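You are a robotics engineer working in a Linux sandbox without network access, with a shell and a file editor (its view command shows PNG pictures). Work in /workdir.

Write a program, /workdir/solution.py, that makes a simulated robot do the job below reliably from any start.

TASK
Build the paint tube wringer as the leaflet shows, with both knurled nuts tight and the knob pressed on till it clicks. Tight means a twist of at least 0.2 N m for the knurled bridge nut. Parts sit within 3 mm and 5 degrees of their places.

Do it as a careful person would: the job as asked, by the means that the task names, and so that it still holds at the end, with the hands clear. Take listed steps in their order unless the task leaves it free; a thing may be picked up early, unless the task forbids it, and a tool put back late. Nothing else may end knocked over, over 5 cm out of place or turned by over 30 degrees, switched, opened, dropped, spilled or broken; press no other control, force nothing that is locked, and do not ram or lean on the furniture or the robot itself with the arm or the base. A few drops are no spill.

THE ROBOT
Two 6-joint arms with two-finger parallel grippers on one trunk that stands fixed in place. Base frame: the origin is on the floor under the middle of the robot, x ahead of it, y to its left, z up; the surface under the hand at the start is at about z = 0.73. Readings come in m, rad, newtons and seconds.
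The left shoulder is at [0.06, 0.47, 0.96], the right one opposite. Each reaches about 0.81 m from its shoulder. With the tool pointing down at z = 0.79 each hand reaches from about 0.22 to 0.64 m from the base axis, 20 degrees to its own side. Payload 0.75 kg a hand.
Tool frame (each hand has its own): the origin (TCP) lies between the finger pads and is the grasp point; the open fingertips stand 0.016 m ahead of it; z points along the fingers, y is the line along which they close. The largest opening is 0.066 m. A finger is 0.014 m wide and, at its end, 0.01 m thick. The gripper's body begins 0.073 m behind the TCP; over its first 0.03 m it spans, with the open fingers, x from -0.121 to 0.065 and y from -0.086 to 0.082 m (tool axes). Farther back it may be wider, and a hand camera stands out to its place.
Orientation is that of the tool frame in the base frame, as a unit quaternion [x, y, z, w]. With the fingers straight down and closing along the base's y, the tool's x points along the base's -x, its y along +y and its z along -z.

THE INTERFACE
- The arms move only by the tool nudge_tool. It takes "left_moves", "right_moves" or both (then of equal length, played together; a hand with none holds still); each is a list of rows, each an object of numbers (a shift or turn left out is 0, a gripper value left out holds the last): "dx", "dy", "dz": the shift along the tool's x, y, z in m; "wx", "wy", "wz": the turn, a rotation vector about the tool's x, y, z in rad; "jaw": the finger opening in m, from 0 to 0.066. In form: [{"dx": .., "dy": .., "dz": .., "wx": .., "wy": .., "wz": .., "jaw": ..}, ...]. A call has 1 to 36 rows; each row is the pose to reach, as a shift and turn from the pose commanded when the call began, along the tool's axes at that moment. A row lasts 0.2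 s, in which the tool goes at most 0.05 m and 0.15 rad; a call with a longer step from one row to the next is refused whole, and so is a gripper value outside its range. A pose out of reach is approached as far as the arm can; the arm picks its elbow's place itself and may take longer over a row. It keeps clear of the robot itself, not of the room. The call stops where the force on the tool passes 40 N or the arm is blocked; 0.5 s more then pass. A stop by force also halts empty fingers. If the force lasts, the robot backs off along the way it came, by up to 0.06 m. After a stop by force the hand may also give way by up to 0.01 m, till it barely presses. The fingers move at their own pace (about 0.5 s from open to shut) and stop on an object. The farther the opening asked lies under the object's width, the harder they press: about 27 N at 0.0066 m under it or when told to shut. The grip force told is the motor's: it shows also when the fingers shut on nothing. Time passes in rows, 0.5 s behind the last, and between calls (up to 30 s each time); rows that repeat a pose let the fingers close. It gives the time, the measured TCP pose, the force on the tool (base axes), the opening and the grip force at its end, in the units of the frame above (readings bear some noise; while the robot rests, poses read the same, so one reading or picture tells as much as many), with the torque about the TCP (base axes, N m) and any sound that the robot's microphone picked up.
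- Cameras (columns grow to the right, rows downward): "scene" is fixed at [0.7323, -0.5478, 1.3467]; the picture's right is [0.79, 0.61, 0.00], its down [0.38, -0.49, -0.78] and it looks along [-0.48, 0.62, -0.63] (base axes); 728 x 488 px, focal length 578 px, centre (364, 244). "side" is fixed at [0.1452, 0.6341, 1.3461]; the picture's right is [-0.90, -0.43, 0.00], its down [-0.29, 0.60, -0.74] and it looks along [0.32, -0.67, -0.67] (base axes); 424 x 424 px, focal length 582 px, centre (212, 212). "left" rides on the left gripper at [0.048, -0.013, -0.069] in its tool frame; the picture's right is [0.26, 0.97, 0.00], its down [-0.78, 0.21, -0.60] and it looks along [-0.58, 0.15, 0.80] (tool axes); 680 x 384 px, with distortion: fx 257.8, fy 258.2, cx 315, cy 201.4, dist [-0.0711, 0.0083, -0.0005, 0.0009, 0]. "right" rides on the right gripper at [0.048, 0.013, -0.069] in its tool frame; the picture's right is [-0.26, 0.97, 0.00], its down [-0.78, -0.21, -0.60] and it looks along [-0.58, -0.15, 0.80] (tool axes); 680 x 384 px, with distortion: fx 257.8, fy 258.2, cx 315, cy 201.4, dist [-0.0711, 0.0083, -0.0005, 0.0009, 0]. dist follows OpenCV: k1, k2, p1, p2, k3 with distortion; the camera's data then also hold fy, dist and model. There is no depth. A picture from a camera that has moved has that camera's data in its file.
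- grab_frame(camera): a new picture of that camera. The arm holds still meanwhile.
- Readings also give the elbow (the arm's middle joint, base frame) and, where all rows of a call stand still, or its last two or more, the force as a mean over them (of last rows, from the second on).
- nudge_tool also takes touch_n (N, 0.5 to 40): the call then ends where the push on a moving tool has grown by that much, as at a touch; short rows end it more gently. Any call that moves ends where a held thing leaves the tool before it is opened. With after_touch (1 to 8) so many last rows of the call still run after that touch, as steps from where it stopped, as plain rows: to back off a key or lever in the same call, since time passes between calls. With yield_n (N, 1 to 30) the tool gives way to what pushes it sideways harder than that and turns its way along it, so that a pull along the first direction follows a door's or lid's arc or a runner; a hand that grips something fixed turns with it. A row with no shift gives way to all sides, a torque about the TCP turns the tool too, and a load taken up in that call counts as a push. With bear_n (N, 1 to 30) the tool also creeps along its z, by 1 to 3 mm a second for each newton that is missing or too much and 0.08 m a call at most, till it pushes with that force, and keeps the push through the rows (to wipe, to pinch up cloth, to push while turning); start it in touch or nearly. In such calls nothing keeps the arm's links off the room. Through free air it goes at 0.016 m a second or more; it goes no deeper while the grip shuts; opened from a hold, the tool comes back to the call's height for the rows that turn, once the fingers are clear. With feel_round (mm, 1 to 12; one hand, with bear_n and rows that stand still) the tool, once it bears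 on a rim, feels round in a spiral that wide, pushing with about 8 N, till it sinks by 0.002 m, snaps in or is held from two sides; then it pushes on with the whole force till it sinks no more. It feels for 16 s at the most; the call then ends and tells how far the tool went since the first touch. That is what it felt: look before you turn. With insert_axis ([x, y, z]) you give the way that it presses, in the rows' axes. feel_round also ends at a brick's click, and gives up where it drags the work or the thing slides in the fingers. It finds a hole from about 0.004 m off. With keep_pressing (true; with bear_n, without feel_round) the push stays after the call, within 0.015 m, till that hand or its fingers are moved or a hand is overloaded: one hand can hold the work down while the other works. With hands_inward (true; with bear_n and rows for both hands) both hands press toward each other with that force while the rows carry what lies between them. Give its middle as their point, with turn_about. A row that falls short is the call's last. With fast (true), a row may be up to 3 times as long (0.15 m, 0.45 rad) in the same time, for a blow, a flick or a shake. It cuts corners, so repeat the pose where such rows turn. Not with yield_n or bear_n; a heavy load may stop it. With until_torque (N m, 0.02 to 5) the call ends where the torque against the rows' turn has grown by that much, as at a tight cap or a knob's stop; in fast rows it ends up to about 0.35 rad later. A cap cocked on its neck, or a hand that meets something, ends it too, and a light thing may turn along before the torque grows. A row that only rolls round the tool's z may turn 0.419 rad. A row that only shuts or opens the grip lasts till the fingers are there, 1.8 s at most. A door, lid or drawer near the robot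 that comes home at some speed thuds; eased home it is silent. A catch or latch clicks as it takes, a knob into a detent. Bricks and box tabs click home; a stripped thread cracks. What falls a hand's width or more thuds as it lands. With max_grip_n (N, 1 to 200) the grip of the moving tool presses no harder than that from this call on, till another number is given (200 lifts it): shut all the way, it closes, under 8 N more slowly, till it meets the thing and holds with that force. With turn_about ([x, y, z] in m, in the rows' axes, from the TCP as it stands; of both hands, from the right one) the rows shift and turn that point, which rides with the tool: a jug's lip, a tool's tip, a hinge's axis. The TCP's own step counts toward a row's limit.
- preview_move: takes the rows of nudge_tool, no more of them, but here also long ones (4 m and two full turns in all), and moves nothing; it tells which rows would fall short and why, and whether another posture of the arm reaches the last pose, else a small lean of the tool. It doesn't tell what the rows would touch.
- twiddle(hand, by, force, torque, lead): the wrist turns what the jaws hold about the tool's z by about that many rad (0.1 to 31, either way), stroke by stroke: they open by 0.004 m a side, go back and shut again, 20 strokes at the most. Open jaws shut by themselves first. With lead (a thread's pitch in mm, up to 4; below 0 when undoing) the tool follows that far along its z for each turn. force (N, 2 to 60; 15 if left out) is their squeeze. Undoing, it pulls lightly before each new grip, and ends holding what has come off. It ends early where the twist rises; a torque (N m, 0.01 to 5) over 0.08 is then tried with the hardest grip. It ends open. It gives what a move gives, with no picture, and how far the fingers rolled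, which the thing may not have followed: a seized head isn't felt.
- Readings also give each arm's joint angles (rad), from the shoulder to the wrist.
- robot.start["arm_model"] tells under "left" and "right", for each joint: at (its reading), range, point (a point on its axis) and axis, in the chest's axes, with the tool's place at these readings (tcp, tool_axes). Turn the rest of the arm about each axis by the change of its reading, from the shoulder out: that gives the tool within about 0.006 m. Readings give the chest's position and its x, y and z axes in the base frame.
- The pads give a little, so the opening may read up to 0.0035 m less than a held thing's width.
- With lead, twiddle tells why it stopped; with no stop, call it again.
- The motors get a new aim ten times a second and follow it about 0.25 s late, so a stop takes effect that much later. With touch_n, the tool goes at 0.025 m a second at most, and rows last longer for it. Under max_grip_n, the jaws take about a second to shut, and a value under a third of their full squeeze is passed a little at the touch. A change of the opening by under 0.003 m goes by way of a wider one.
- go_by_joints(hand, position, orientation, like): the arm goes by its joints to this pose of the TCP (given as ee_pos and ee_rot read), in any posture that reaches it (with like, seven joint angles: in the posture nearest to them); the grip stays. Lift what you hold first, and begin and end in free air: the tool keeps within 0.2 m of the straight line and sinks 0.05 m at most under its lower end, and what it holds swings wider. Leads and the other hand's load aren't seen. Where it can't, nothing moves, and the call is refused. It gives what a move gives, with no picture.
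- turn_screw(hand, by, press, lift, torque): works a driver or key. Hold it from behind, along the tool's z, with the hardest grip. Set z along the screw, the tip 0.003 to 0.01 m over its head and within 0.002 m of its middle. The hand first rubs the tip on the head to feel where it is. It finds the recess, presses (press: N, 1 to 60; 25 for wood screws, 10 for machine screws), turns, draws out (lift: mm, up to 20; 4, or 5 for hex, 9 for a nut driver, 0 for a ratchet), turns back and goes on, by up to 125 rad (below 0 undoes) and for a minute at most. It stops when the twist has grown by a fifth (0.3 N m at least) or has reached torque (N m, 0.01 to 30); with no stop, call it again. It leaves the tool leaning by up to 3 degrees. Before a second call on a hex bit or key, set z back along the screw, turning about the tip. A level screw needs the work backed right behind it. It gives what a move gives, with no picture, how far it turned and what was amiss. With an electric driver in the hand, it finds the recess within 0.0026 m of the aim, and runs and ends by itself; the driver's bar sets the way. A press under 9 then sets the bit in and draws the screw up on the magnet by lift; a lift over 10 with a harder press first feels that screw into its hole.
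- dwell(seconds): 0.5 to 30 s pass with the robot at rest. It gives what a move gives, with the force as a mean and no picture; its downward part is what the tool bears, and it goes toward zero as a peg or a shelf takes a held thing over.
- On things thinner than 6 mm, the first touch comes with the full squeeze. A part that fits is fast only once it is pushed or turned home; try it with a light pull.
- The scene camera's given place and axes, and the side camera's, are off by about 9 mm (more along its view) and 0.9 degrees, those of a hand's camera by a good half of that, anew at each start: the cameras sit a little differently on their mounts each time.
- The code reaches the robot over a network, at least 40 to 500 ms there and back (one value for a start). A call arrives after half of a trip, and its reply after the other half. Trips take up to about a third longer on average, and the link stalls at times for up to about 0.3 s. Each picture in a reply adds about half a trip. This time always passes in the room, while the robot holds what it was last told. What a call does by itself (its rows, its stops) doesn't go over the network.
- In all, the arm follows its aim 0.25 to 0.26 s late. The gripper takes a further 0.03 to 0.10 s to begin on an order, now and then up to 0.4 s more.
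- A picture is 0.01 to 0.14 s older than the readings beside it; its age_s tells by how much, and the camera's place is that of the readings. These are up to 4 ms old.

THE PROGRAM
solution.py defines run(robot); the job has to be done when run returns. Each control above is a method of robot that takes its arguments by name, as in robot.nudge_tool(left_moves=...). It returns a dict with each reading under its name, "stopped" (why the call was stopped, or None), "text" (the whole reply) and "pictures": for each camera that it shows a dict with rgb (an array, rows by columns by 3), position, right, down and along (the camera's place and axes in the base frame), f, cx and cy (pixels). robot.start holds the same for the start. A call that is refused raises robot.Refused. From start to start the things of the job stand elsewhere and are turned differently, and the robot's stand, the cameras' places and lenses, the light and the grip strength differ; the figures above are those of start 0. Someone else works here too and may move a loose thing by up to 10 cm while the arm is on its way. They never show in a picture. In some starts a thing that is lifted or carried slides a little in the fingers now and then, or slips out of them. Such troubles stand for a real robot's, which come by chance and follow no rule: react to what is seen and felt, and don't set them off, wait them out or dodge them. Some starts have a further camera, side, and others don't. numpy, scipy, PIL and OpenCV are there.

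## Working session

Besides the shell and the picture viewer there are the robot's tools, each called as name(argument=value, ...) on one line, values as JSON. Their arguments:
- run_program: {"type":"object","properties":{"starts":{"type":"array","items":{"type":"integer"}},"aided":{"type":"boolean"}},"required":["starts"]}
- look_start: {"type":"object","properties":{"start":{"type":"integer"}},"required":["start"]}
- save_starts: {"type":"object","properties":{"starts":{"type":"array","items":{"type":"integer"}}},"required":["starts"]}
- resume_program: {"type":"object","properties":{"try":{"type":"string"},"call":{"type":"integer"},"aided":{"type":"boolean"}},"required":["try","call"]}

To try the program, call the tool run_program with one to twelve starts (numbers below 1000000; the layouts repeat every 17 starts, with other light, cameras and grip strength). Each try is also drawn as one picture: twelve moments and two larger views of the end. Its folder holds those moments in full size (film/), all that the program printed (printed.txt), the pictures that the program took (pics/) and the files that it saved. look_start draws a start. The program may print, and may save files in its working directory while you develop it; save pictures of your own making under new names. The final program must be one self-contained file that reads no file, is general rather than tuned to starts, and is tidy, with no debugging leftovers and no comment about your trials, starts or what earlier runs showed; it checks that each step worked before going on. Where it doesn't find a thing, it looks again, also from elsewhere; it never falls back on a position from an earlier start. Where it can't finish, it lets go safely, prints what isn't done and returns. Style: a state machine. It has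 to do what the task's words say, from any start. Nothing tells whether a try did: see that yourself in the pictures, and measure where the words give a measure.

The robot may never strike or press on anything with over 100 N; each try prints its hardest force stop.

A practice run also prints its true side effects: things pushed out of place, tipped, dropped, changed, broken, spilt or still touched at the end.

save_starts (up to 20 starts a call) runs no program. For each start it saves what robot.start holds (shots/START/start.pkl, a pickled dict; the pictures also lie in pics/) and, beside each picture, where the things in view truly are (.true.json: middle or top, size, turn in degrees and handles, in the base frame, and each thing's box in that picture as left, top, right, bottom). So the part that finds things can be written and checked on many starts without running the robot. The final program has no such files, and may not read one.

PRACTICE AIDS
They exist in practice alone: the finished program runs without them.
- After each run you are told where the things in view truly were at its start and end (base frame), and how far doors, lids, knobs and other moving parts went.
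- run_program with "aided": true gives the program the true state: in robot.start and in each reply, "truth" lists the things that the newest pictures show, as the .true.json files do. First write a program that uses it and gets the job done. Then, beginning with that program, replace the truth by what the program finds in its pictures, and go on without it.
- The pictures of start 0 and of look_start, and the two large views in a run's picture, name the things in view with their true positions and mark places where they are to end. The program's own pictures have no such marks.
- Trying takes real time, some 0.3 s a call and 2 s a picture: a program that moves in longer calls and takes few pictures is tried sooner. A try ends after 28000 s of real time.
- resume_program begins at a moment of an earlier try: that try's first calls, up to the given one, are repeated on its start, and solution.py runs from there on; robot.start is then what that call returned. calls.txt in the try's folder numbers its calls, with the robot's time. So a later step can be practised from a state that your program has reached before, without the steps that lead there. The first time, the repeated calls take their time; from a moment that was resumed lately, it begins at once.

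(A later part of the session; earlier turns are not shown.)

```bash
cd /workdir; cat src/35_kinds* src/40_search* src/50_planning*
```

```text
# ---------------------------------------------------------------------------------------------- grips

class Grip:
    """A way to hold a part: the tool's pose in the part's frame, with the jaws open and shut. A rough one only serves to shift the part."""

    def __init__(self, tool, shut, width, opening, cost=0.0, rough=False):
        self.tool, self.shut, self.width, self.opening, self.cost, self.rough = tool, shut, width, opening, cost, rough


def grip_from_above(lying, point, floor, width, opening, lean, skew=0, cost=0.0, rough=False):
    """For a part with the attitude lying: the jaws close along y, the middle line of their pads passes through the point,
    and their ends come down to floor below it (mm). The tool leans about y (degrees). It may come skewed about x;
    the part then squares up as the jaws shut."""
    rot = DOWN @ rot_y(np.radians(lean))
    back = pose(None, -EZ * (floor * MM + (PAD @ rot[2]).min()) / rot[2, 2])
    tool, shut = (pose(lying.T @ turn(EX * np.radians(angle)) @ rot, np.array(point) * MM) @ back for angle in (skew, 0))
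    return Grip(tool, shut, width * MM, opening * MM, cost + (lean / 25) ** 2, rough)


class Kind:
    """A sort of part: its shape and look, how it may be held, how it is symmetric, how it may lie, and the points that guide it in."""

    def __init__(self, shape, tint, grips, turns, rests, guides=((0, 0, 0),), twin=None):
        self.shape, self.tint, self.grips, self.rests = shape, tint, grips, rests
        self.guides = np.array(guides) * MM
        self.fine_grips = [grip for grip in grips if not grip.rough]
        self.twin = None if twin is None else pose(twin)
        self.turns = [pose(rot) for rot in turns]
        body = shape.bodies[0]
        self.centre = (body.min(0) + body.max(0)) / 2
        self.inside = self.centre + 0.6 * (np.linspace(body, self.centre, 3, endpoint=False).reshape(-1, 3) - self.centre)

    def squared(self, place):
        """The same pose of a round part, with its x level."""
        if len(self.turns) == 1:
            return place
        axis = place[:3, 2]
        x = unit(np.cross(EZ, axis) if abs(axis[2]) < 0.995 else np.cross(EY, axis))
        return pose(np.c_[x, np.cross(axis, x), axis], place[:3, 3])

    def uprights(self, place):
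        """The part's own directions that point up when it lies on a level floor."""
        if self.shape in (STEEL, BRASS):
            return [unit(place[2, :3] * [1, 1, 0])]
        return [BRIDGE_REST[2]] if self.shape is BRIDGE else [EZ, -EZ]

    def between_jaws(self, held):
        """How a part with this pose in the tool's frame comes to sit when the jaws shut on it."""
        axis = held[:3, 0 if self.shape is BRIDGE else 2]
        rot = swing(axis, axis * ([0, 1, 0] if self.shape is BRIDGE else [1, 0, 1])) @ held[:3, :3]
        return pose(rot, carry(held, self.centre) * [1, 0, 1] - rot @ self.centre)

    def next_rests(self, place):
        """The attitudes to let the part go in, each with the one that it then settles in.
        A part that lies on its face is turned over by way of its rim."""
        if self.shape in (STEEL, BRASS):
            return [(rot @ ALONG_SHAFT,) * 2 for rot in about_z(90)]
        if place[2, 2] < -0.3:
            return [(rot @ rot_y(np.pi / 2),) * 2 for rot in about_z(45)]
        if self.shape is BRIDGE:
            return [(rot @ BRIDGE_REST @ rot_y(-np.radians(BRIDGE_SKEW)), rot @ BRIDGE_REST) for rot in about_z(45)]
        return [(np.eye(3),) * 2]

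    def lying(self, rot, spot, floor=0.0):
        """The pose with this attitude, its centre over the spot and its lowest point on the floor."""
        height = 0.0 if self.shape is FRAME else -(self.shape.corners @ rot[2]).min()
        return pose(rot, [*(spot[:2] - (rot @ self.centre)[:2]), floor + height])


def about_z(step):
    return [rot_z(angle) for angle in np.radians(np.arange(0, 360, step))]


def round_rests():
    tipped = [rot @ rot_y(angle) for angle in (0.75, 1.7) for rot in about_z(45)]
    return [np.eye(3), rot_y(np.pi)] + tipped


def roller_grips():
    return [grip_from_above(rot_z(flip) @ ALONG_SHAFT, (0, 0, along), depth + 0.08 * abs(lean), 21.4, 35, lean,
                            cost=abs(along) / 12 + (8.5 - depth) / 3)
            for flip in (-np.pi / 2, np.pi / 2) for lean in range(-30, 31, 10) for along in (0, -12, 12) for depth in (8.5, 5.5)]


def bridge_grips():
    """The bridge lies aslant on its feet; jaws that come nearer to level get deeper round it."""
    ways = ((BRIDGE_SKEW, 6, 0.0, False), (BRIDGE_SKEW, 3.5, 1.0, False), (0, 0, 3.0, False), (0, 4, 1.0, True),
            (14, 7, 1.0, True), (-BRIDGE_SKEW, 4, 1.5, True))
    return [grip_from_above(rot_z(side * np.pi / 2), (0, along, 4.5), floor, 46, 55, lean, skew * side, cost + abs(along) / 12, rough or abs(along) > 15)
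            for skew, floor, cost, rough in ways for side in (-1, 1) for lean in (0, -8, 8, -15, 15, -22, 22, -30, 30, -37, 37, -45, 45)
            for along in (0, -15, 15, -30, 30, -42, 42)]


def round_grips(middle, floor, rough_floors, width, weight):
    """Across the rim of a nut or knob, whose middle is this far from the hub's end: lying on its hub, on its face, or on its rim."""
    grips = [grip_from_above(np.eye(3), (0, 0, middle), floor, width, width + 13, lean) for lean in range(-50, 51, 5)]
    for lying, depth in zip((np.eye(3), rot_y(np.pi), rot_y(np.pi / 2), rot_y(-np.pi / 2)), (*rough_floors, 7, 7)):
        grips += [grip_from_above(lying, (0, 0, middle), depth - less, width, width + 8, lean, skew, 1 + abs(skew) / 8 + less / 2, rough=True)
                  for lean in range(-56, 57, 8) for skew in (0, -8, 8, -16, 16) for less in (0, 3.5) if abs(lean) + 2 * abs(skew) <= 56]
    for grip in grips:
        grip.cost *= weight
    return grips


BRIDGE_REST, BRIDGE_SKEW = rot_y(0.283), 10
JOURNALS, BRIDGE_HOLES = ((0, 0, -40), (0, 0, 40)), ((10, -STUD_Y, 0), (10, STUD_Y, 0))
ROLLER_RESTS = [rot @ ALONG_SHAFT for rot in about_z(22.5)]
STEEL_KIND = Kind(STEEL, "grey", roller_grips(), about_z(10), ROLLER_RESTS, JOURNALS, rot_y(np.pi))
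BRASS_KIND = Kind(BRASS, "gold", roller_grips(), about_z(10) + [rot_y(np.pi) @ rot for rot in about_z(10)], ROLLER_RESTS[:8], JOURNALS)
BRIDGE_KIND = Kind(BRIDGE, "black", bridge_grips(), [np.eye(3)],
                   [rot @ rot_y(tip) for rot in about_z(15) for tip in (0, 0.283, 0.55)], BRIDGE_HOLES, rot_z(np.pi))
NUT_KIND = Kind(NUT, "gold", round_grips(8, 6, (5, 4.5), 26.4, 1), about_z(15), round_rests())
KNOB_KIND = Kind(KNOB, "cream", round_grips(14, 8, (4, 6), 37.6, 0.5), about_z(15), round_rests())
FRAME_KIND = Kind(FRAME, "red", [], [np.eye(3)], about_z(15))


# ---------------------------------------------------------------------------------------------- finding parts

FLAT = np.array([4 * MM, 4 * MM, 1e-6, 1e-6, 1e-6, 0.05])
LOOSE = np.array([6 * MM, 6 * MM, 5 * MM, 0.25, 0.25, 0.25])
SEARCH_CELL = 0.003
SEARCH_AREA = np.stack(np.meshgrid(np.arange(-0.2, 0.19, SEARCH_CELL), np.arange(-0.43, 0.4, SEARCH_CELL), [0.008], indexing="ij"), -1)[:, :, 0]
LEDGES = np.array([80, 15, 40, 62]) * MM


def floor_at(points):
    return np.where((np.abs(np.asarray(points)[..., :2]) < MAT_HALF).all(-1), 0.0, TABLE)


def in_sight(view, points, others):
    seen = view.shows(points)
    for shape, place in others:
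        seen[seen] = ~shape.hides(place, view.place[:3, 3], points[seen])
    return seen


def cover(kind, place, views, others):
    """The share of the part's place that has the part's colour."""
    points = carry(place, kind.inside)
    seen = [hit for view in views for hit in view.tinted(kind.tint, points)[in_sight(view, points, others)]]
    return np.mean(seen) if len(seen) > 3 else 0.0


def best_views(views, spot, others, count):
    """The views that show this spot best."""
    points = spot + np.r_[ring(0.015, 0.0, 8), [[0, 0, 0.005]]]
    worth = np.array([in_sight(view, points, others).mean() ** 2 / norm(view.place[:3, 3] - spot) for view in views])
    return [views[i] for i in np.argsort(-worth)[:count] if worth[i] > 0]


def colour_map(tint, views, others, level):
    """Over the table: the share of the views that see this colour there, just above a level."""
    points = SEARCH_AREA.reshape(-1, 3) + level * EZ
    votes, looks = np.zeros((2, len(points)), np.float32)
    for view in views:
        seen = unit(view.place[:3, 3] - points)[:, 2] > 0.4
        seen[seen] = in_sight(view, points[seen], others)
        votes[seen] += view.tinted(tint, points[seen])
        looks += seen
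    return ((votes + 0.1) / (looks + 0.3)).reshape(SEARCH_AREA.shape[:2])


def guesses(kind, views, others, count, level):
    """For each patch of the part's colour and about its size, the ways the part might lie there."""
    share, matches = colour_map(kind.tint, views, others, level), []
    half = int(kind.shape.radius / SEARCH_CELL) + 5
    for rot in kind.rests:
        outline = ((kind.shape.bodies[0] - kind.centre) @ rot.T)[:, 1::-1] / SEARCH_CELL + half
        inside = cv2.fillConvexPoly(np.zeros((2 * half + 1,) * 2, np.float32), cv2.convexHull(outline.round().astype(np.int32)), 1)
        around = grow(inside, 9) - inside
        matches.append(cv2.filter2D(share, -1, inside / inside.sum() - around / around.sum()))
    matches = np.array(matches)
    best = matches.max(0)
    peaks = np.argwhere((best >= cv2.dilate(best, np.ones((11, 11)))) & (best > 0.1))
    for i, j in sorted(peaks, key=lambda peak: -best[tuple(peak)])[:count]:
        near = np.s_[max(i - 3, 0):i + 4, max(j - 3, 0):j + 4]
        spots = [(match[near].max(), SEARCH_AREA[near].reshape(-1, 3)[match[near].argmax()]) for match in matches]
        yield [kind.lying(rot, spot, level or floor_at(spot)) for rot, (match, spot) in zip(kind.rests, spots) if match > 0.65 * best[i, j]]


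def rate(kind, guess, views, others, spread, spans):
    """The fitted pose, and from 0 to 1 how well edges and colour agree with it."""
    place, score = fit(kind.shape, guess, views, spread, others, spans)
    corners = carry(place, kind.shape.corners)
    sunk = max(0.0, (floor_at(corners) - corners[:, 2]).max() - 2 * MM)
    return place, score * np.sqrt(cover(kind, place, views, others)) - 30 * sunk


def identify(kind, starts, views, others):
    """The pose that best explains the pictures, from these first guesses. A plain way of lying is preferred."""
    views = best_views(views, carry(starts[0], kind.centre), others, 7)
    spread = FLAT * 2 if kind is FRAME_KIND else LOOSE

    def top(found):
        return sorted(found, key=lambda item: -item[1])

    tries = top(rate(kind, start, views[:3], others, spread, (12, 8, 5)) for start in starts)
    place, score = top(rate(kind, place, views, others, spread, (8, 5, 3)) for place, _ in tries[:4])[0]
    if kind.twin is not None:
        place, score = top(rate(kind, place @ flip, views, others, spread, (4, 3)) for flip in (np.eye(4), kind.twin))[0]
    spot = carry(place, kind.centre)
    for upright in kind.uprights(place):
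        if angle_between(place[:3, :3] @ upright, EZ) < 0.25:
            rest = kind.lying(swing(place[:3, :3] @ upright, EZ) @ place[:3, :3], spot, floor_at(spot))
            rest, rest_score = rate(kind, rest, views, others, FLAT, (4, 3))
            if rest_score > 0.88 * score:
                return kind.squared(rest), max(score, rest_score)
    return kind.squared(place), score


def search(kind, views, others, count, hints, front):
    """Up to count poses of parts of this kind beyond the robot's front, with their scores, the surest first.
    It tries the hinted poses, then the table, then the frame's ledges."""
    found = []
    levels, least = ([0.0], 0.17) if kind is FRAME_KIND else ([0.0, *LEDGES], 0.25)
    for starts in chain(hints, *(guesses(kind, views, others, 2 if level else count + 3, level) for level in levels)):
        found = sorted(found + [identify(kind, starts, views, others)], key=lambda item: -item[1])
        LOG("  candidates", *[x for item in found[:3] for x in item])
        found = [(place, score) for k, (place, score) in enumerate(found)
                 if score > least and place[0, 3] > front and all(norm(place[:3, 3] - better[:3, 3]) > 0.015 for better, _ in found[:k])]
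        if sum(score > 0.5 for _, score in found) >= count:
            break
    return found[:count]


# ---------------------------------------------------------------------------------------------- room to move

def skin(body, step):
    """Points spread over the surface of a convex body."""
    points = []
    for a, b, c in body[ConvexHull(body).simplices]:
        n = int(max(norm(b - a), norm(c - a), norm(c - b)) / step * 1.5) + 1
        points += [a + (b - a) * i / n + (c - a) * j / n for i in range(n + 1) for j in range(n + 1 - i)]
    points = np.concatenate([body, points])
    return np.concatenate([body, points[np.unique((points / step).round(), axis=0, return_index=True)[1]]])


PALM = MM * np.concatenate([skin(body, 9) for body in (
    block((-24, 24), (-86, 86), (-100, -73)), block((22, 66), (-32, 32), (-95, -69)), rod((42, -100), (42, -235), sides=12),
    prism([(-24, -80), (-112, -92), (-122, -100), (-122, -122), (-80, -140), (-24, -140)], (-24, 24)))])
ONE_FINGER = np.concatenate([skin(body.reshape(-1, 3), 4 * MM) for body in [PAD] + [finger(0, 1)[k:k + 2] for k in range(1, len(FINGER) - 1)]])
RELEASE = 9 * MM
RELAY_COST, MISHAP_COST, DETOUR_COST = 2.0, 4.0, 15.0
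ALIKE = np.array([0.012, 0.012, 0.012, 0.2, 0.2, 0.2])
ROOMY_SPOT = np.array([-0.1, -0.08])
ARC_STEP = 0.135


def fingers(opening):
    one = ONE_FINGER + [0, opening / 2, 0]
    return np.concatenate([one, one * [1, -1, 1]])


class Terrain:
    """The height of everything around the mat, as a map, and the tool's poses in which a pick has failed."""

    CELL, CORNER, SIZE = 0.002, np.array([-0.5, -0.6]), (460, 600)
    LEAFLET_FOOT, LEAFLET_SLOPE, LEAFLET_TOP = 0.18, 2.1, 0.27
    MARGINS = ((6 * MM, 16 * MM, 0.0), (4 * MM, 10 * MM, 0.7), (2 * MM, 4 * MM, 3.0))

    def __init__(self, solids, mishaps=()):
        self.mishaps = mishaps
        self.cells = self.CORNER + self.CELL * np.moveaxis(np.indices(self.SIZE), 0, -1)
        self.floor = floor_at(self.cells).astype(np.float32)
        leaflet = np.minimum((self.cells[..., 0] - self.LEAFLET_FOOT) * self.LEAFLET_SLOPE, self.LEAFLET_TOP)
        self.things = np.where(leaflet > 0, leaflet, -1).astype(np.float32)
        self.maps = {}
        for shape, place in solids:
            for body, planes in zip(shape.bodies, shape.planes):
                self._add(carry(place, body), planes @ inverse(place))

    def _add(self, corners, planes):
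        low, high = self._cell(corners.min(0)), self._cell(corners.max(0)) + 1
        area = np.s_[low[0]:high[0], low[1]:high[1]]
        slope = np.where(np.abs(planes[:, 2]) < 1e-4, 1e-4, planes[:, 2])
        level = -(self.cells[area] @ planes[:, :2].T + planes[:, 3] - 0.5 * MM) / slope
        top, bottom = level[..., slope > 0].min(-1), level[..., slope < 0].max(-1)
        self.things[area] = np.maximum(self.things[area], np.where(top >= bottom, top, -1))

    def _cell(self, points):
        return np.clip(((points[..., :2] - self.CORNER) / self.CELL).round().astype(int), 0, np.array(self.SIZE) - 1)

    def rise(self, points, margin, grazing=False):
        """How far the points must go up to keep the margin; grazing ones may come close to the floor."""
        if (margin, grazing) not in self.maps:
            disc = cv2.getStructuringElement(cv2.MORPH_ELLIPSE, (2 * round(margin / self.CELL) + 1,) * 2)
            floor = cv2.dilate(self.floor, np.ones((3, 3))) if grazing else cv2.dilate(self.floor, disc) + margin
            self.maps[margin, grazing] = np.maximum(floor, cv2.dilate(self.things, disc) + margin)
        return (self.maps[margin, grazing][tuple(self._cell(points).T)] - points[:, 2]).max()

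    def tightness(self, tools, opening):
        """A cost for how closely the hand passes other things at these poses; infinite where it would touch."""
        tips, palm = (np.concatenate([carry(tool, points) for tool in tools]) for points in (fingers(opening), PALM))
        for tip_margin, palm_margin, cost in self.MARGINS:
            if self.rise(tips, tip_margin, grazing=True) <= 0 and self.rise(palm, palm_margin) <= 0:
                return cost
        return np.inf

    def wariness(self, tool):
        return MISHAP_COST * sum(norm(gap(tool, mishap) / ALIKE) < 1 for mishap in self.mishaps)


def backed(tool, distance):
    return shifted(tool, -distance * tool[:3, 2])


def raised(place, height):
    return shifted(place, height * EZ)


def strain(arm, tool):
    """A cost that grows as the arm nears its full stretch, where it is least exact."""
    return (max(0.0, arm.stretch(tool) - 0.555) / 0.025) ** 2


def awkwardness(arm, tool):
    """Strain, jaws that close aslant, and a twisted wrist."""
    return strain(arm, tool) + 6 * tool[2, 1] ** 2 + 0.05 * norm(arm.joints(tool)[[3, 5]])


class Choice:
    """An arm, a grip, and the tool's pose for them."""

    def __init__(self, cost, arm, grip, tool):
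        self.cost, self.arm, self.grip, self.tool = cost, arm, grip, tool
        self.arc = None

    @property
    def total(self):
        return self.cost + self.grip.cost


def choose(arm, grip, places, terrain, way_in=None):
    """The best of a part's equivalent poses to hold it in. With way_in, the part comes from that side and the camera looks ahead."""
    best = Choice(np.inf, arm, grip, None)
    tools = [place @ (grip.tool if way_in is None else grip.shut) for place in places]
    tools = [tool for tool in tools if tool[2, 2] < -0.5 and arm.reaches(tool)
             and (way_in is None or (tool @ arm.model.mount)[:3, 2] @ way_in < 0)]
    for cost, _, tool in sorted((awkwardness(arm, t) + terrain.wariness(t), i, t) for i, t in enumerate(tools)):
        if cost >= best.cost:
            break
        path = [backed(tool, distance) for distance in (0, 0.008, 0.02, 0.045)]
        opening = grip.opening
        if way_in is not None:
            path += [shifted(tool, way_in * distance) for distance in (0.02, 0.04)]
            opening = grip.width + RELEASE
        cost += terrain.tightness(path, opening)
        if cost < best.cost and all(arm.reaches(step, REACH + 0.008) for step in path):
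            best = Choice(cost, arm, grip, tool)
    return best


def choices(arms, kind, grips, place, terrain, way_in=None):
    """Every arm and grip that can hold a part in this pose."""
    found = (choose(arm, grip, [place @ turned for turned in kind.turns], terrain, way_in) for arm in arms for grip in grips)
    return {(choice.arm, choice.grip): choice for choice in found if choice.cost < np.inf}


def turning_choices(arms, seat, terrain):
    """Every arm and grip that can turn a nut on this seat, each with its longest clockwise arc of angles.
    Where the stud is too far for an upright tool, a leaning one swings round the stud's axis."""
    found = {}
    for arm, grip in ((arm, grip) for arm in arms for grip in NUT_KIND.fine_grips if grip.tool[2, 2] < -0.75):
        arcs, roll = [[]], -np.inf
        for angle in -ARC_STEP * np.arange(4 * np.pi / ARC_STEP):
            tool = seat @ pose(rot_z(angle)) @ grip.tool
            fine = arm.reaches(raised(tool, 0.01)) and abs(arm.joints(tool)[5]) < 2.8 and arm.joints(tool)[4] > 0.45
            if not fine or arm.joints(tool)[5] < roll:
                arcs.append([])
            if fine and terrain.tightness([raised(tool, 3 * MM)], grip.opening) < np.inf:
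                arcs[-1].append(angle)
            else:
                arcs.append([])
            roll = arm.joints(tool)[5] if fine else -np.inf
        arc = list(max(arcs, key=len))
        while arc and arm.stretch(seat @ pose(rot_z(arc[0])) @ grip.tool) > EASY_REACH:
            arc.pop(0)
        if len(arc) > 6:
            tool = seat @ pose(rot_z(arc[0])) @ grip.tool
            found[arm, grip] = Choice(100 / len(arc) - 2.5 - grip.cost / 2, arm, grip, tool)
            found[arm, grip].arc = np.array(arc)
    return found


def free_spots(kind, place, terrain, height):
    """Where on the bare mat a part may be put down for a while: its pose when let go from this height, and at rest."""
    for held, rested in kind.next_rests(place):
        for x in np.arange(-0.14, 0.141, 0.035):
            for y in np.arange(-0.225, 0.226, 0.0375):
                spot = kind.lying(rested, np.array([x, y]))
                outline = carry(spot, kind.shape.points)
                if (np.abs(outline[:, :2]) < MAT_HALF - 0.008).all() and terrain.rise(outline * [1, 1, 0] + 1e-4, 0.012, True) <= 0:
                    yield kind.lying(held, np.array([x, y]), height), spot


def cheapest(found, count):
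    """Of each arm's choices, the few that cost least."""
    found = sorted(found, key=lambda choice: choice.total)
    return [choice for k, choice in enumerate(found) if sum(other.arm is choice.arm for other in found[:k]) < count]


def relay(kind, place, firsts, puts, terrain, limit=np.inf, height=0.0):
    """The best way to lay a part down so that it can go on from there: its cost, the pick, the pose to let it go in, and its rest."""
    best, lasts = (limit, None, None, None), cheapest(puts.values(), 6)
    least = min([first.total for first in firsts], default=0.0)
    for release, spot in free_spots(kind, place, terrain, height):
        base = RELAY_COST + 3 * (norm(spot[:2, 3] - place[:2, 3]) + norm(spot[:2, 3]))
        ends = [spot @ turned for turned in kind.turns]
        onward = DETOUR_COST + 30 * norm(spot[:2, 3] - ROOMY_SPOT)
        for last in lasts:
            if last.total < min(best[0] - base - least, onward):
                onward = min(onward, last.total + choose(last.arm, last.grip, ends, terrain).cost)
        for first in firsts:
            cost = base + onward + first.total
            if cost < best[0]:
                put = choose(first.arm, first.grip, [release @ turned for turned in kind.turns], terrain, EZ)
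                if cost + put.cost < best[0]:
                    best = (cost + put.cost, first, put.tool @ inverse(put.grip.shut), spot)
    return best


def plan(arms, kind, place, puts, terrain):
    """How to bring a part to one of the puts: the pick, and the put unless the part has to be laid down first."""
    picks = choices(arms, kind, kind.fine_grips, place, terrain)
    direct = [(picks[key].cost + put.total, picks[key], put) for key, put in puts.items() if key in picks]
    cost, pick, put = min(direct, key=lambda option: option[0], default=(np.inf, None, None))
    if cost > RELAY_COST + min(put.total for put in puts.values()) + 1:
        picks.update(choices(arms, kind, [grip for grip in kind.grips if grip.rough], place, terrain))
        cost, first, _, _ = relay(kind, place, cheapest(picks.values(), 10 if place[2, 2] > -0.3 else 60), puts, terrain, cost)
        if first is not None:
            pick, put = first, None
    LOG("plan", cost, pick and pick.arm.side, pick and pick.tool, put and put.tool)
    return pick, put
```

```bash
cd /workdir; cat src/60_bench*
```

```text
# ---------------------------------------------------------------------------------------------- handling

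TOUR = ((0, 0.06, 0.30, 0, 0, 0), (0, 0.06, 0.26, -50, 0, 0), (0, 0.06, 0.22, -100, 0, 0), (0, 0.06, 0.22, -40, 20, 0),
        (0, 0.06, 0.22, -10, 0, 25), (0, 0.06, 0.22, 20, -15, 0), (0, 0.06, 0.22, 60, 0, 0), (0, 0.06, 0.22, 100, 0, -10),
        (0, 0.06, 0.22, 40, 10, -20), (0, 0.06, 0.2, 0, 0, 0))
SWEEP = ((-0.07, 0.2, 0.24, 0), (0.08, 0.2, 0.24, -40), (0, 0.25, 0.24, 60), (0.09, 0.03, 0.24, -150), (0.06, 0, 0.24, 20), (-0.1, 0, 0.24, 90))
UNKNOWN = Shape([block((-200, 180), (-430, 400), (0, 97))], step=500)
CLEARANCE = 16 * MM
HOVER = 0.045
RELEASE_HEIGHTS = np.array([0, 3, 6, 10]) * MM
FINGERTIPS = np.array([[0, -0.02, 0.01], [0, 0.02, 0.01]])
AT_REST = np.array([4 * MM, 4 * MM, 0.6 * MM, 0.015, 0.015, 0.06])
CAMERA_DOUBT = np.array([1 * MM, 1 * MM, 1 * MM, 0.008, 0.008, 0.008])
FRAME_TOP, FRAME_SEEN, FRAME_SURE = EZ * CHEEK_TOP * MM, 0.4, 0.52
JOGS = np.concatenate([np.diag([3 * MM, 3 * MM, 0, 0, 0, 0.04])[[0, 1, 5]] * sign for sign in (-1, 1)])
IN_FINGERS = np.array([3 * MM, 0.3 * MM, 2.5 * MM, 0.025, 0.1, 0.012])
SLIDES = [np.array([x * MM, 0, z * MM, 0, tip, 0]) for x, z, tip in ((-7, 0, 0), (7, 0, 0), (0, 5, 0), (0, 0, -0.15), (0, 0, 0.15))]


class Part:
    """A thing of the job: where it is, who holds it how, and its seat on the frame.
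    It comes to its seat from the side way_in and first meets the frame at the distance entry.
    A fitted part rides with the frame; it is done when its step is."""

    def __init__(self, name, kind, seat=None, way_in=EZ, entry=0.0):
        self.name, self.kind, self.seat, self.way_in, self.entry = name, kind, seat, way_in, entry
        self.place = self.arm = self.held = self.width = None
        self.match = 1.0
        self.lost, self.fitted, self.done = True, False, False


class Bench:
    """The two arms and all that is known about the things before them."""

    def __init__(self, robot, parts):
        mat = find_mat([View(picture) for picture in robot.start["pictures"].values()])
        self.sounds = []
        self.arms = self.left, self.right = [Arm(robot, side, mat, self.sounds) for side in ("left", "right")]
        self.frame = Part("frame", FRAME_KIND)
        self.parts = parts
        self.things = [self.frame, *parts]
        self.parked, self.mishaps = set(), []

    def solids(self, *without):
        known = [part for part in self.things if not (part.lost or part.fitted and self.frame.lost or part.arm or part in without)]
        return [(ROBOT_SLAB, self.slab), (FIXTURES, np.eye(4))] + [(part.kind.shape, part.place) for part in known]

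    @property
    def slab(self):
        base = self.left.model.base
        return pose(rot_z(yaw_of(base)), [*base[:2, 3], -MAT_HEIGHT])

    def terrain(self, *without):
        return Terrain(self.solids(*without) + [(UNKNOWN, np.eye(4))] * any(part.lost for part in self.things), self.mishaps)

    def load_of(self, arm):
        return next((part for part in self.parts if part.arm is arm), None)

    def put(self, part, place):
        for rider in self.parts if part is self.frame else ():
            if rider.fitted:
                rider.place = place @ inverse(part.place) @ rider.place
        part.place, part.lost = place, False

    def misfit(self, part):
        """How far the part is from its seat: along its way in, aside, and in tilt."""
        place = inverse(self.frame.place) @ part.place
        offset, tilt = (place - part.seat)[:3, 3], angle_between(place[:3, 2], part.seat[:3, 2])
        tilt = min(tilt, np.pi - tilt) if part.kind is BRASS_KIND else tilt
        return offset @ part.way_in, norm(sideways(offset, part.way_in)), tilt

    def way_out(self, part):
        """The shift that takes the part clear of what it rests on or is threaded on."""
        along, aside, _ = self.misfit(part)
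        if aside < 10 * MM and -5 * MM < along < part.entry:
            return self.frame.place[:3, :3] @ part.way_in * (part.entry - along + 12 * MM)
        return EZ * 25 * MM

    # ------------------------------------------------------------------ going about

    def outline(self, arm):
        load = self.load_of(arm)
        points = [PALM, fingers(arm.opening)]
        return np.concatenate(points + [carry(load.held, load.kind.shape.points)] if load else points)

    def travel(self, arm, goal):
        """Takes the hand to a pose, as high over everything as it must and no higher."""
        terrain, points, stops = self.terrain(), self.outline(arm), [arm.tool, goal]
        way, smooth = arm.way_through(stops)
        if not smooth:
            stops[1:1] = [arm.pulled_in(pose(swing(end[:3, 2], -EZ) @ end[:3, :3], end[:3, 3])) for end in stops]
            way, _ = arm.way_through(stops)
        height = max(tool[2, 3] + terrain.rise(carry(tool, points), CLEARANCE) for tool in way)
        corners = [arm.pulled_in(raised(stop, max(0.0, height - stop[2, 3]))) for k, stop in enumerate(stops)
                   if height > stop[2, 3] + MM or 0 < k < len(stops) - 1]
        self.parked.discard(arm)
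        arm.move(*corners, goal, speed=0.022 if self.load_of(arm) else 0.032, wait=2)

    def park(self, arm):
        if arm not in self.parked:
            self.travel(arm, arm.model.base @ pose(DOWN, [0.33, 0.45 * arm.outward, 1.0]))
            self.parked.add(arm)

    def other(self, arm):
        return self.right if arm is self.left else self.left

    def withdraw(self, arm):
        """Backs the hand out of whatever went wrong into free air, and brings its command in order."""
        load, tool = self.load_of(arm), arm.tool
        if load is not None:
            load.place = tool @ load.held
            if not self.holds(load):
                load.arm, load.lost, load = None, True, None
        arm.relax()
        if load is None:
            arm.set_jaws(min(OPEN, arm.opening + RELEASE))
        out = arm.pulled_in(backed(tool, 0.03) if load is None else shifted(tool, self.way_out(load)))
        clear = arm.pulled_in(raised(out, max(0.0, self.terrain().rise(carry(out, self.outline(arm)), CLEARANCE))))
        arm.move(out, clear, speed=0.008, free=False)
        arm.reset_command()

    def vantage(self, arm, target, distance, yaw, lean=(0, 0), slide=0.0):
        """A pose from which the camera sees the target: leaning, or sliding toward the shoulder, till it is in reach."""
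        out = unit((target - arm.root) * [1, 1, 0])
        heading = rot_z(np.arctan2(out[1], out[0]))
        terrain, points = self.terrain(), self.outline(arm)
        for k in range(14):
            tilt = np.radians([lean[0] * arm.outward, lean[1] - (0 if slide else 3.5 * k), 0])
            rot = turn(heading @ tilt) @ heading @ rot_z(np.radians(yaw) * arm.outward) @ DOWN
            camera = pose(rot) @ arm.model.mount
            tool = pose(rot, target - out * slide * k - distance * camera[:3, :3] @ unit([0, -0.3, 1]) - camera[:3, 3])
            tool = raised(tool, max(0.0, terrain.rise(carry(tool, points), CLEARANCE) + 0.01))
            if arm.reaches(tool, 0.578):
                return tool
        return None

    def views_from(self, arm, stations, learn=False):
        views = []
        self.park(self.other(arm))
        for station in stations:
            tool = self.vantage(arm, *station)
            if tool is not None:
                self.travel(arm, tool)
                views.append(arm.look(learn))
        return views

    # ------------------------------------------------------------------ looking

    def calibrate(self, arm):
        """Shows the mat to the hand's camera from many postures, and gives the pictures."""
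        stations = [(np.array([x, y * arm.outward, 0]), distance, yaw, lean, 0.02) for x, y, distance, yaw, *lean in TOUR]
        views = self.views_from(arm, stations, learn=True) + self.sweep(arm, learn=True)
        if len(arm.model.sightings) < 8:
            raise Trouble(f"the {arm.side} camera cannot make out the mat's grid")
        return [view for view in views if view.located]

    def sweep(self, arm, learn=False, twist=0):
        stations = [(np.array([x, y * arm.outward, 0]), distance, yaw + twist) for x, y, distance, yaw in SWEEP]
        return self.views_from(arm, stations, learn)

    def hints(self, part):
        """Where to look first for a part seen before: where that was, and on the way into its seat."""
        hints = [] if part.place is None else [[part.place]]
        if hints and part is not self.frame and norm((part.place - self.frame.place @ part.seat)[:3, 3]) < 0.08:
            hints.append([self.frame.place @ shifted(part.seat, part.way_in * part.entry * share) for share in (0, 0.5, 1)])
        return hints

    def recognise(self, views):
        """Searches the pictures for the things that are lost. True if none is left."""
        for part in self.things:
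            if part.lost and (part is self.frame or not self.frame.lost):
                alike = [other for other in self.things if other.lost and other.kind is part.kind]
                hints = [hint for other in alike for hint in self.hints(other)]
                for other, (place, score) in zip(alike, search(part.kind, views, self.solids(), len(alike), hints, self.slab[0, 3] + ROBOT_FRONT)):
                    self.put(other, place)
                    LOG("found", other.name, place, score)
        return not any(part.lost for part in self.things)

    def find_lost(self, views=()):
        """Searches these pictures, then looks all over the table, again and again from other sides."""
        views, twists = list(views), [0, 45, -45]
        while not (views and self.recognise(views[-32:])):
            if not twists:
                raise Trouble("cannot find the " + " and the ".join(part.name for part in self.things if part.lost))
            twist = twists.pop(0)
            views += [view for arm in sorted(self.arms, key=lambda arm: arm in self.parked) for view in self.sweep(arm, twist=twist)]

    def relocate(self, part, arm):
        """Finds a thing that is no longer where it was: first close by, then all over the table."""
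        part.lost = True
        self.find_lost(self.views_from(arm, [(part.place[:3, 3] * [1, 1, 0], 0.25, yaw) for yaw in (-70, 0, 70)]))

    def measure(self, part, view, spread=AT_REST, spans=(10, 6, 3)):
        """Corrects a lying part's pose from a close picture. Gives the match, or zero if it is not there."""
        place, score = rate(part.kind, part.place, [view], self.solids(part), spread, spans)
        LOG("measure", part.name, gap(place, part.place), score)
        if score < 0.25:
            return 0.0
        part.place = place
        return score

    def measure_frame(self, view, arm):
        """Corrects where the frame stands; where no grid was seen, also the height and lean of the camera."""
        frame, load = self.frame.place, self.load_of(arm)
        others = self.solids(self.frame) + ([(load.kind.shape, view.tool @ load.held)] if load else [])
        spread = np.diag(FLAT ** 2) + spread_about(view.place, CAMERA_DOUBT / (6 if view.located else 1), frame[:3, 3])
        place, score = best_of(fit(FRAME, frame, [view], spread, others, spans) for spans in ((5, 3), (14, 9, 5, 3)))
        if score < FRAME_SURE:
            place, score = best_of([(place, score), *(fit(FRAME, stepped(frame, jog), [view], spread, others, (9, 5, 3)) for jog in JOGS)])
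        LOG("frame", gap(place, frame), score)
        if score < FRAME_SEEN:
            self.frame.lost = True
            raise Trouble("the frame is not where it was")
        self.put(self.frame, pose(rot_z(yaw_of(place)), carry(place, FRAME_TOP) * [1, 1, 0]))
        fix = self.frame.place @ inverse(place)
        arm.touch_up, view.place, view.tool = fix @ arm.touch_up, fix @ view.place, fix @ view.tool

    @staticmethod
    def holds(part):
        return part.width - 4.5 * MM < part.arm.opening < part.width + 3.5 * MM

    def measure_load(self, part, view):
        """Corrects how the part sits between the fingers; where it matches worse than before, it may have slid far."""
        if not self.holds(part):
            raise Trouble(f"the {part.name} left the fingers")

        def fitted(slide):
            guess = view.tool @ stepped(part.held, slide)
            return fit(part.kind.shape, guess, [view], spread_about(view.tool, IN_FINGERS, guess[:3, 3]), self.solids(), (12, 6, 3))

        place, score = fitted(np.zeros(6))
        if score < 0.8 * part.match:
            place, score = best_of([(place, 1.1 * score), *map(fitted, SLIDES)])
        LOG("load", part.name, gap(inverse(view.tool) @ place, part.held), score, part.arm.opening)
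        part.held, part.place, part.match = inverse(view.tool) @ place, place, score

    # ------------------------------------------------------------------ taking and leaving

    def pick(self, part, choice):
        """Takes a part up. False if it was not where it had been seen."""
        arm, grip = choice.arm, choice.grip
        part.place = choice.tool @ inverse(grip.tool)
        self.mishaps.append(choice.tool)
        self.park(self.other(arm))
        arm.set_jaws(grip.opening)
        self.travel(arm, backed(choice.tool, HOVER))
        if not self.measure(part, arm.look()) or norm((part.place @ grip.tool - choice.tool)[:3, 3]) > 5 * MM:
            self.relocate(part, arm)
            return False
        tool = part.place @ grip.tool
        for distance in (0.02, 0.007, 0.0):
            arm.move(backed(tool, distance), speed=0.008)
        arm.settle(tool, FINGERTIPS, EZ, 1.0 * MM, 1.3 * MM)
        LOG("at grip", part.name, gap(arm.tool, tool), arm.force)
        if norm(gap(arm.tool, tool)[:3]) > 4 * MM:
            raise Trouble(f"the fingers did not get round the {part.name}")
        held = inverse(arm.tool) @ part.place
        arm.set_jaws(0)
        part.arm, part.width, part.match = arm, grip.width, 0.55
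        part.held = part.kind.between_jaws(held)
        arm.move(arm.pulled_in(shifted(tool, self.way_out(part))), speed=0.01)
        self.measure_load(part, arm.look())
        self.mishaps.pop()
        return True

    def let_go(self, part):
        arm = part.arm
        part.place = arm.tool @ part.held
        arm.relax()
        arm.set_jaws(min(OPEN, part.width + RELEASE))
        part.arm = None
        tool = arm.tool
        arm.move(backed(tool, 0.012), backed(tool, HOVER), speed=0.01)

    def lay_down(self, part, puts):
        """Puts the held part on the mat where a hand can best take it on to one of the puts."""
        arm = part.arm
        hold = Choice(0.0, arm, Grip(None, inverse(part.held), part.width, part.width + RELEASE), arm.tool)
        for height in RELEASE_HEIGHTS:
            cost, _, spot, rest = relay(part.kind, part.place, [hold], puts, Terrain(self.solids(), self.mishaps), height=height)
            LOG("lay", part.name, cost, spot)
            if spot is not None:
                break
        else:
            raise Trouble(f"there is no room to lay the {part.name} down")
        self.travel(arm, arm.pulled_in(raised(spot, 0.025) @ inverse(part.held)))
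        self.measure_load(part, arm.look())
        for above in (0.012, 0.004, 0.0):
            arm.move(raised(spot, above) @ inverse(part.held), speed=0.006, free=above > 0)
        LOG("laid", gap(arm.tool @ part.held, spot), arm.force)
        self.let_go(part)
        part.place = shifted(rest, (part.place - spot)[:3, 3] * [1, 1, 0])

    def fetch(self, part, puts):
        """Gets the part into a hand that can fit it, and gives that hand's choice among the puts."""
        if not puts:
            raise Trouble(f"no hand reaches the place of the {part.name}")
        for _ in range(6):
            pick, put = plan(self.arms, part.kind, part.place, puts, self.terrain(part))
            if pick is None:
                raise Trouble(f"no hand can take the {part.name}")
            if self.pick(part, pick):
                if put is not None:
                    return put
                self.lay_down(part, puts)
        raise Trouble(f"could not get hold of the {part.name}")
```

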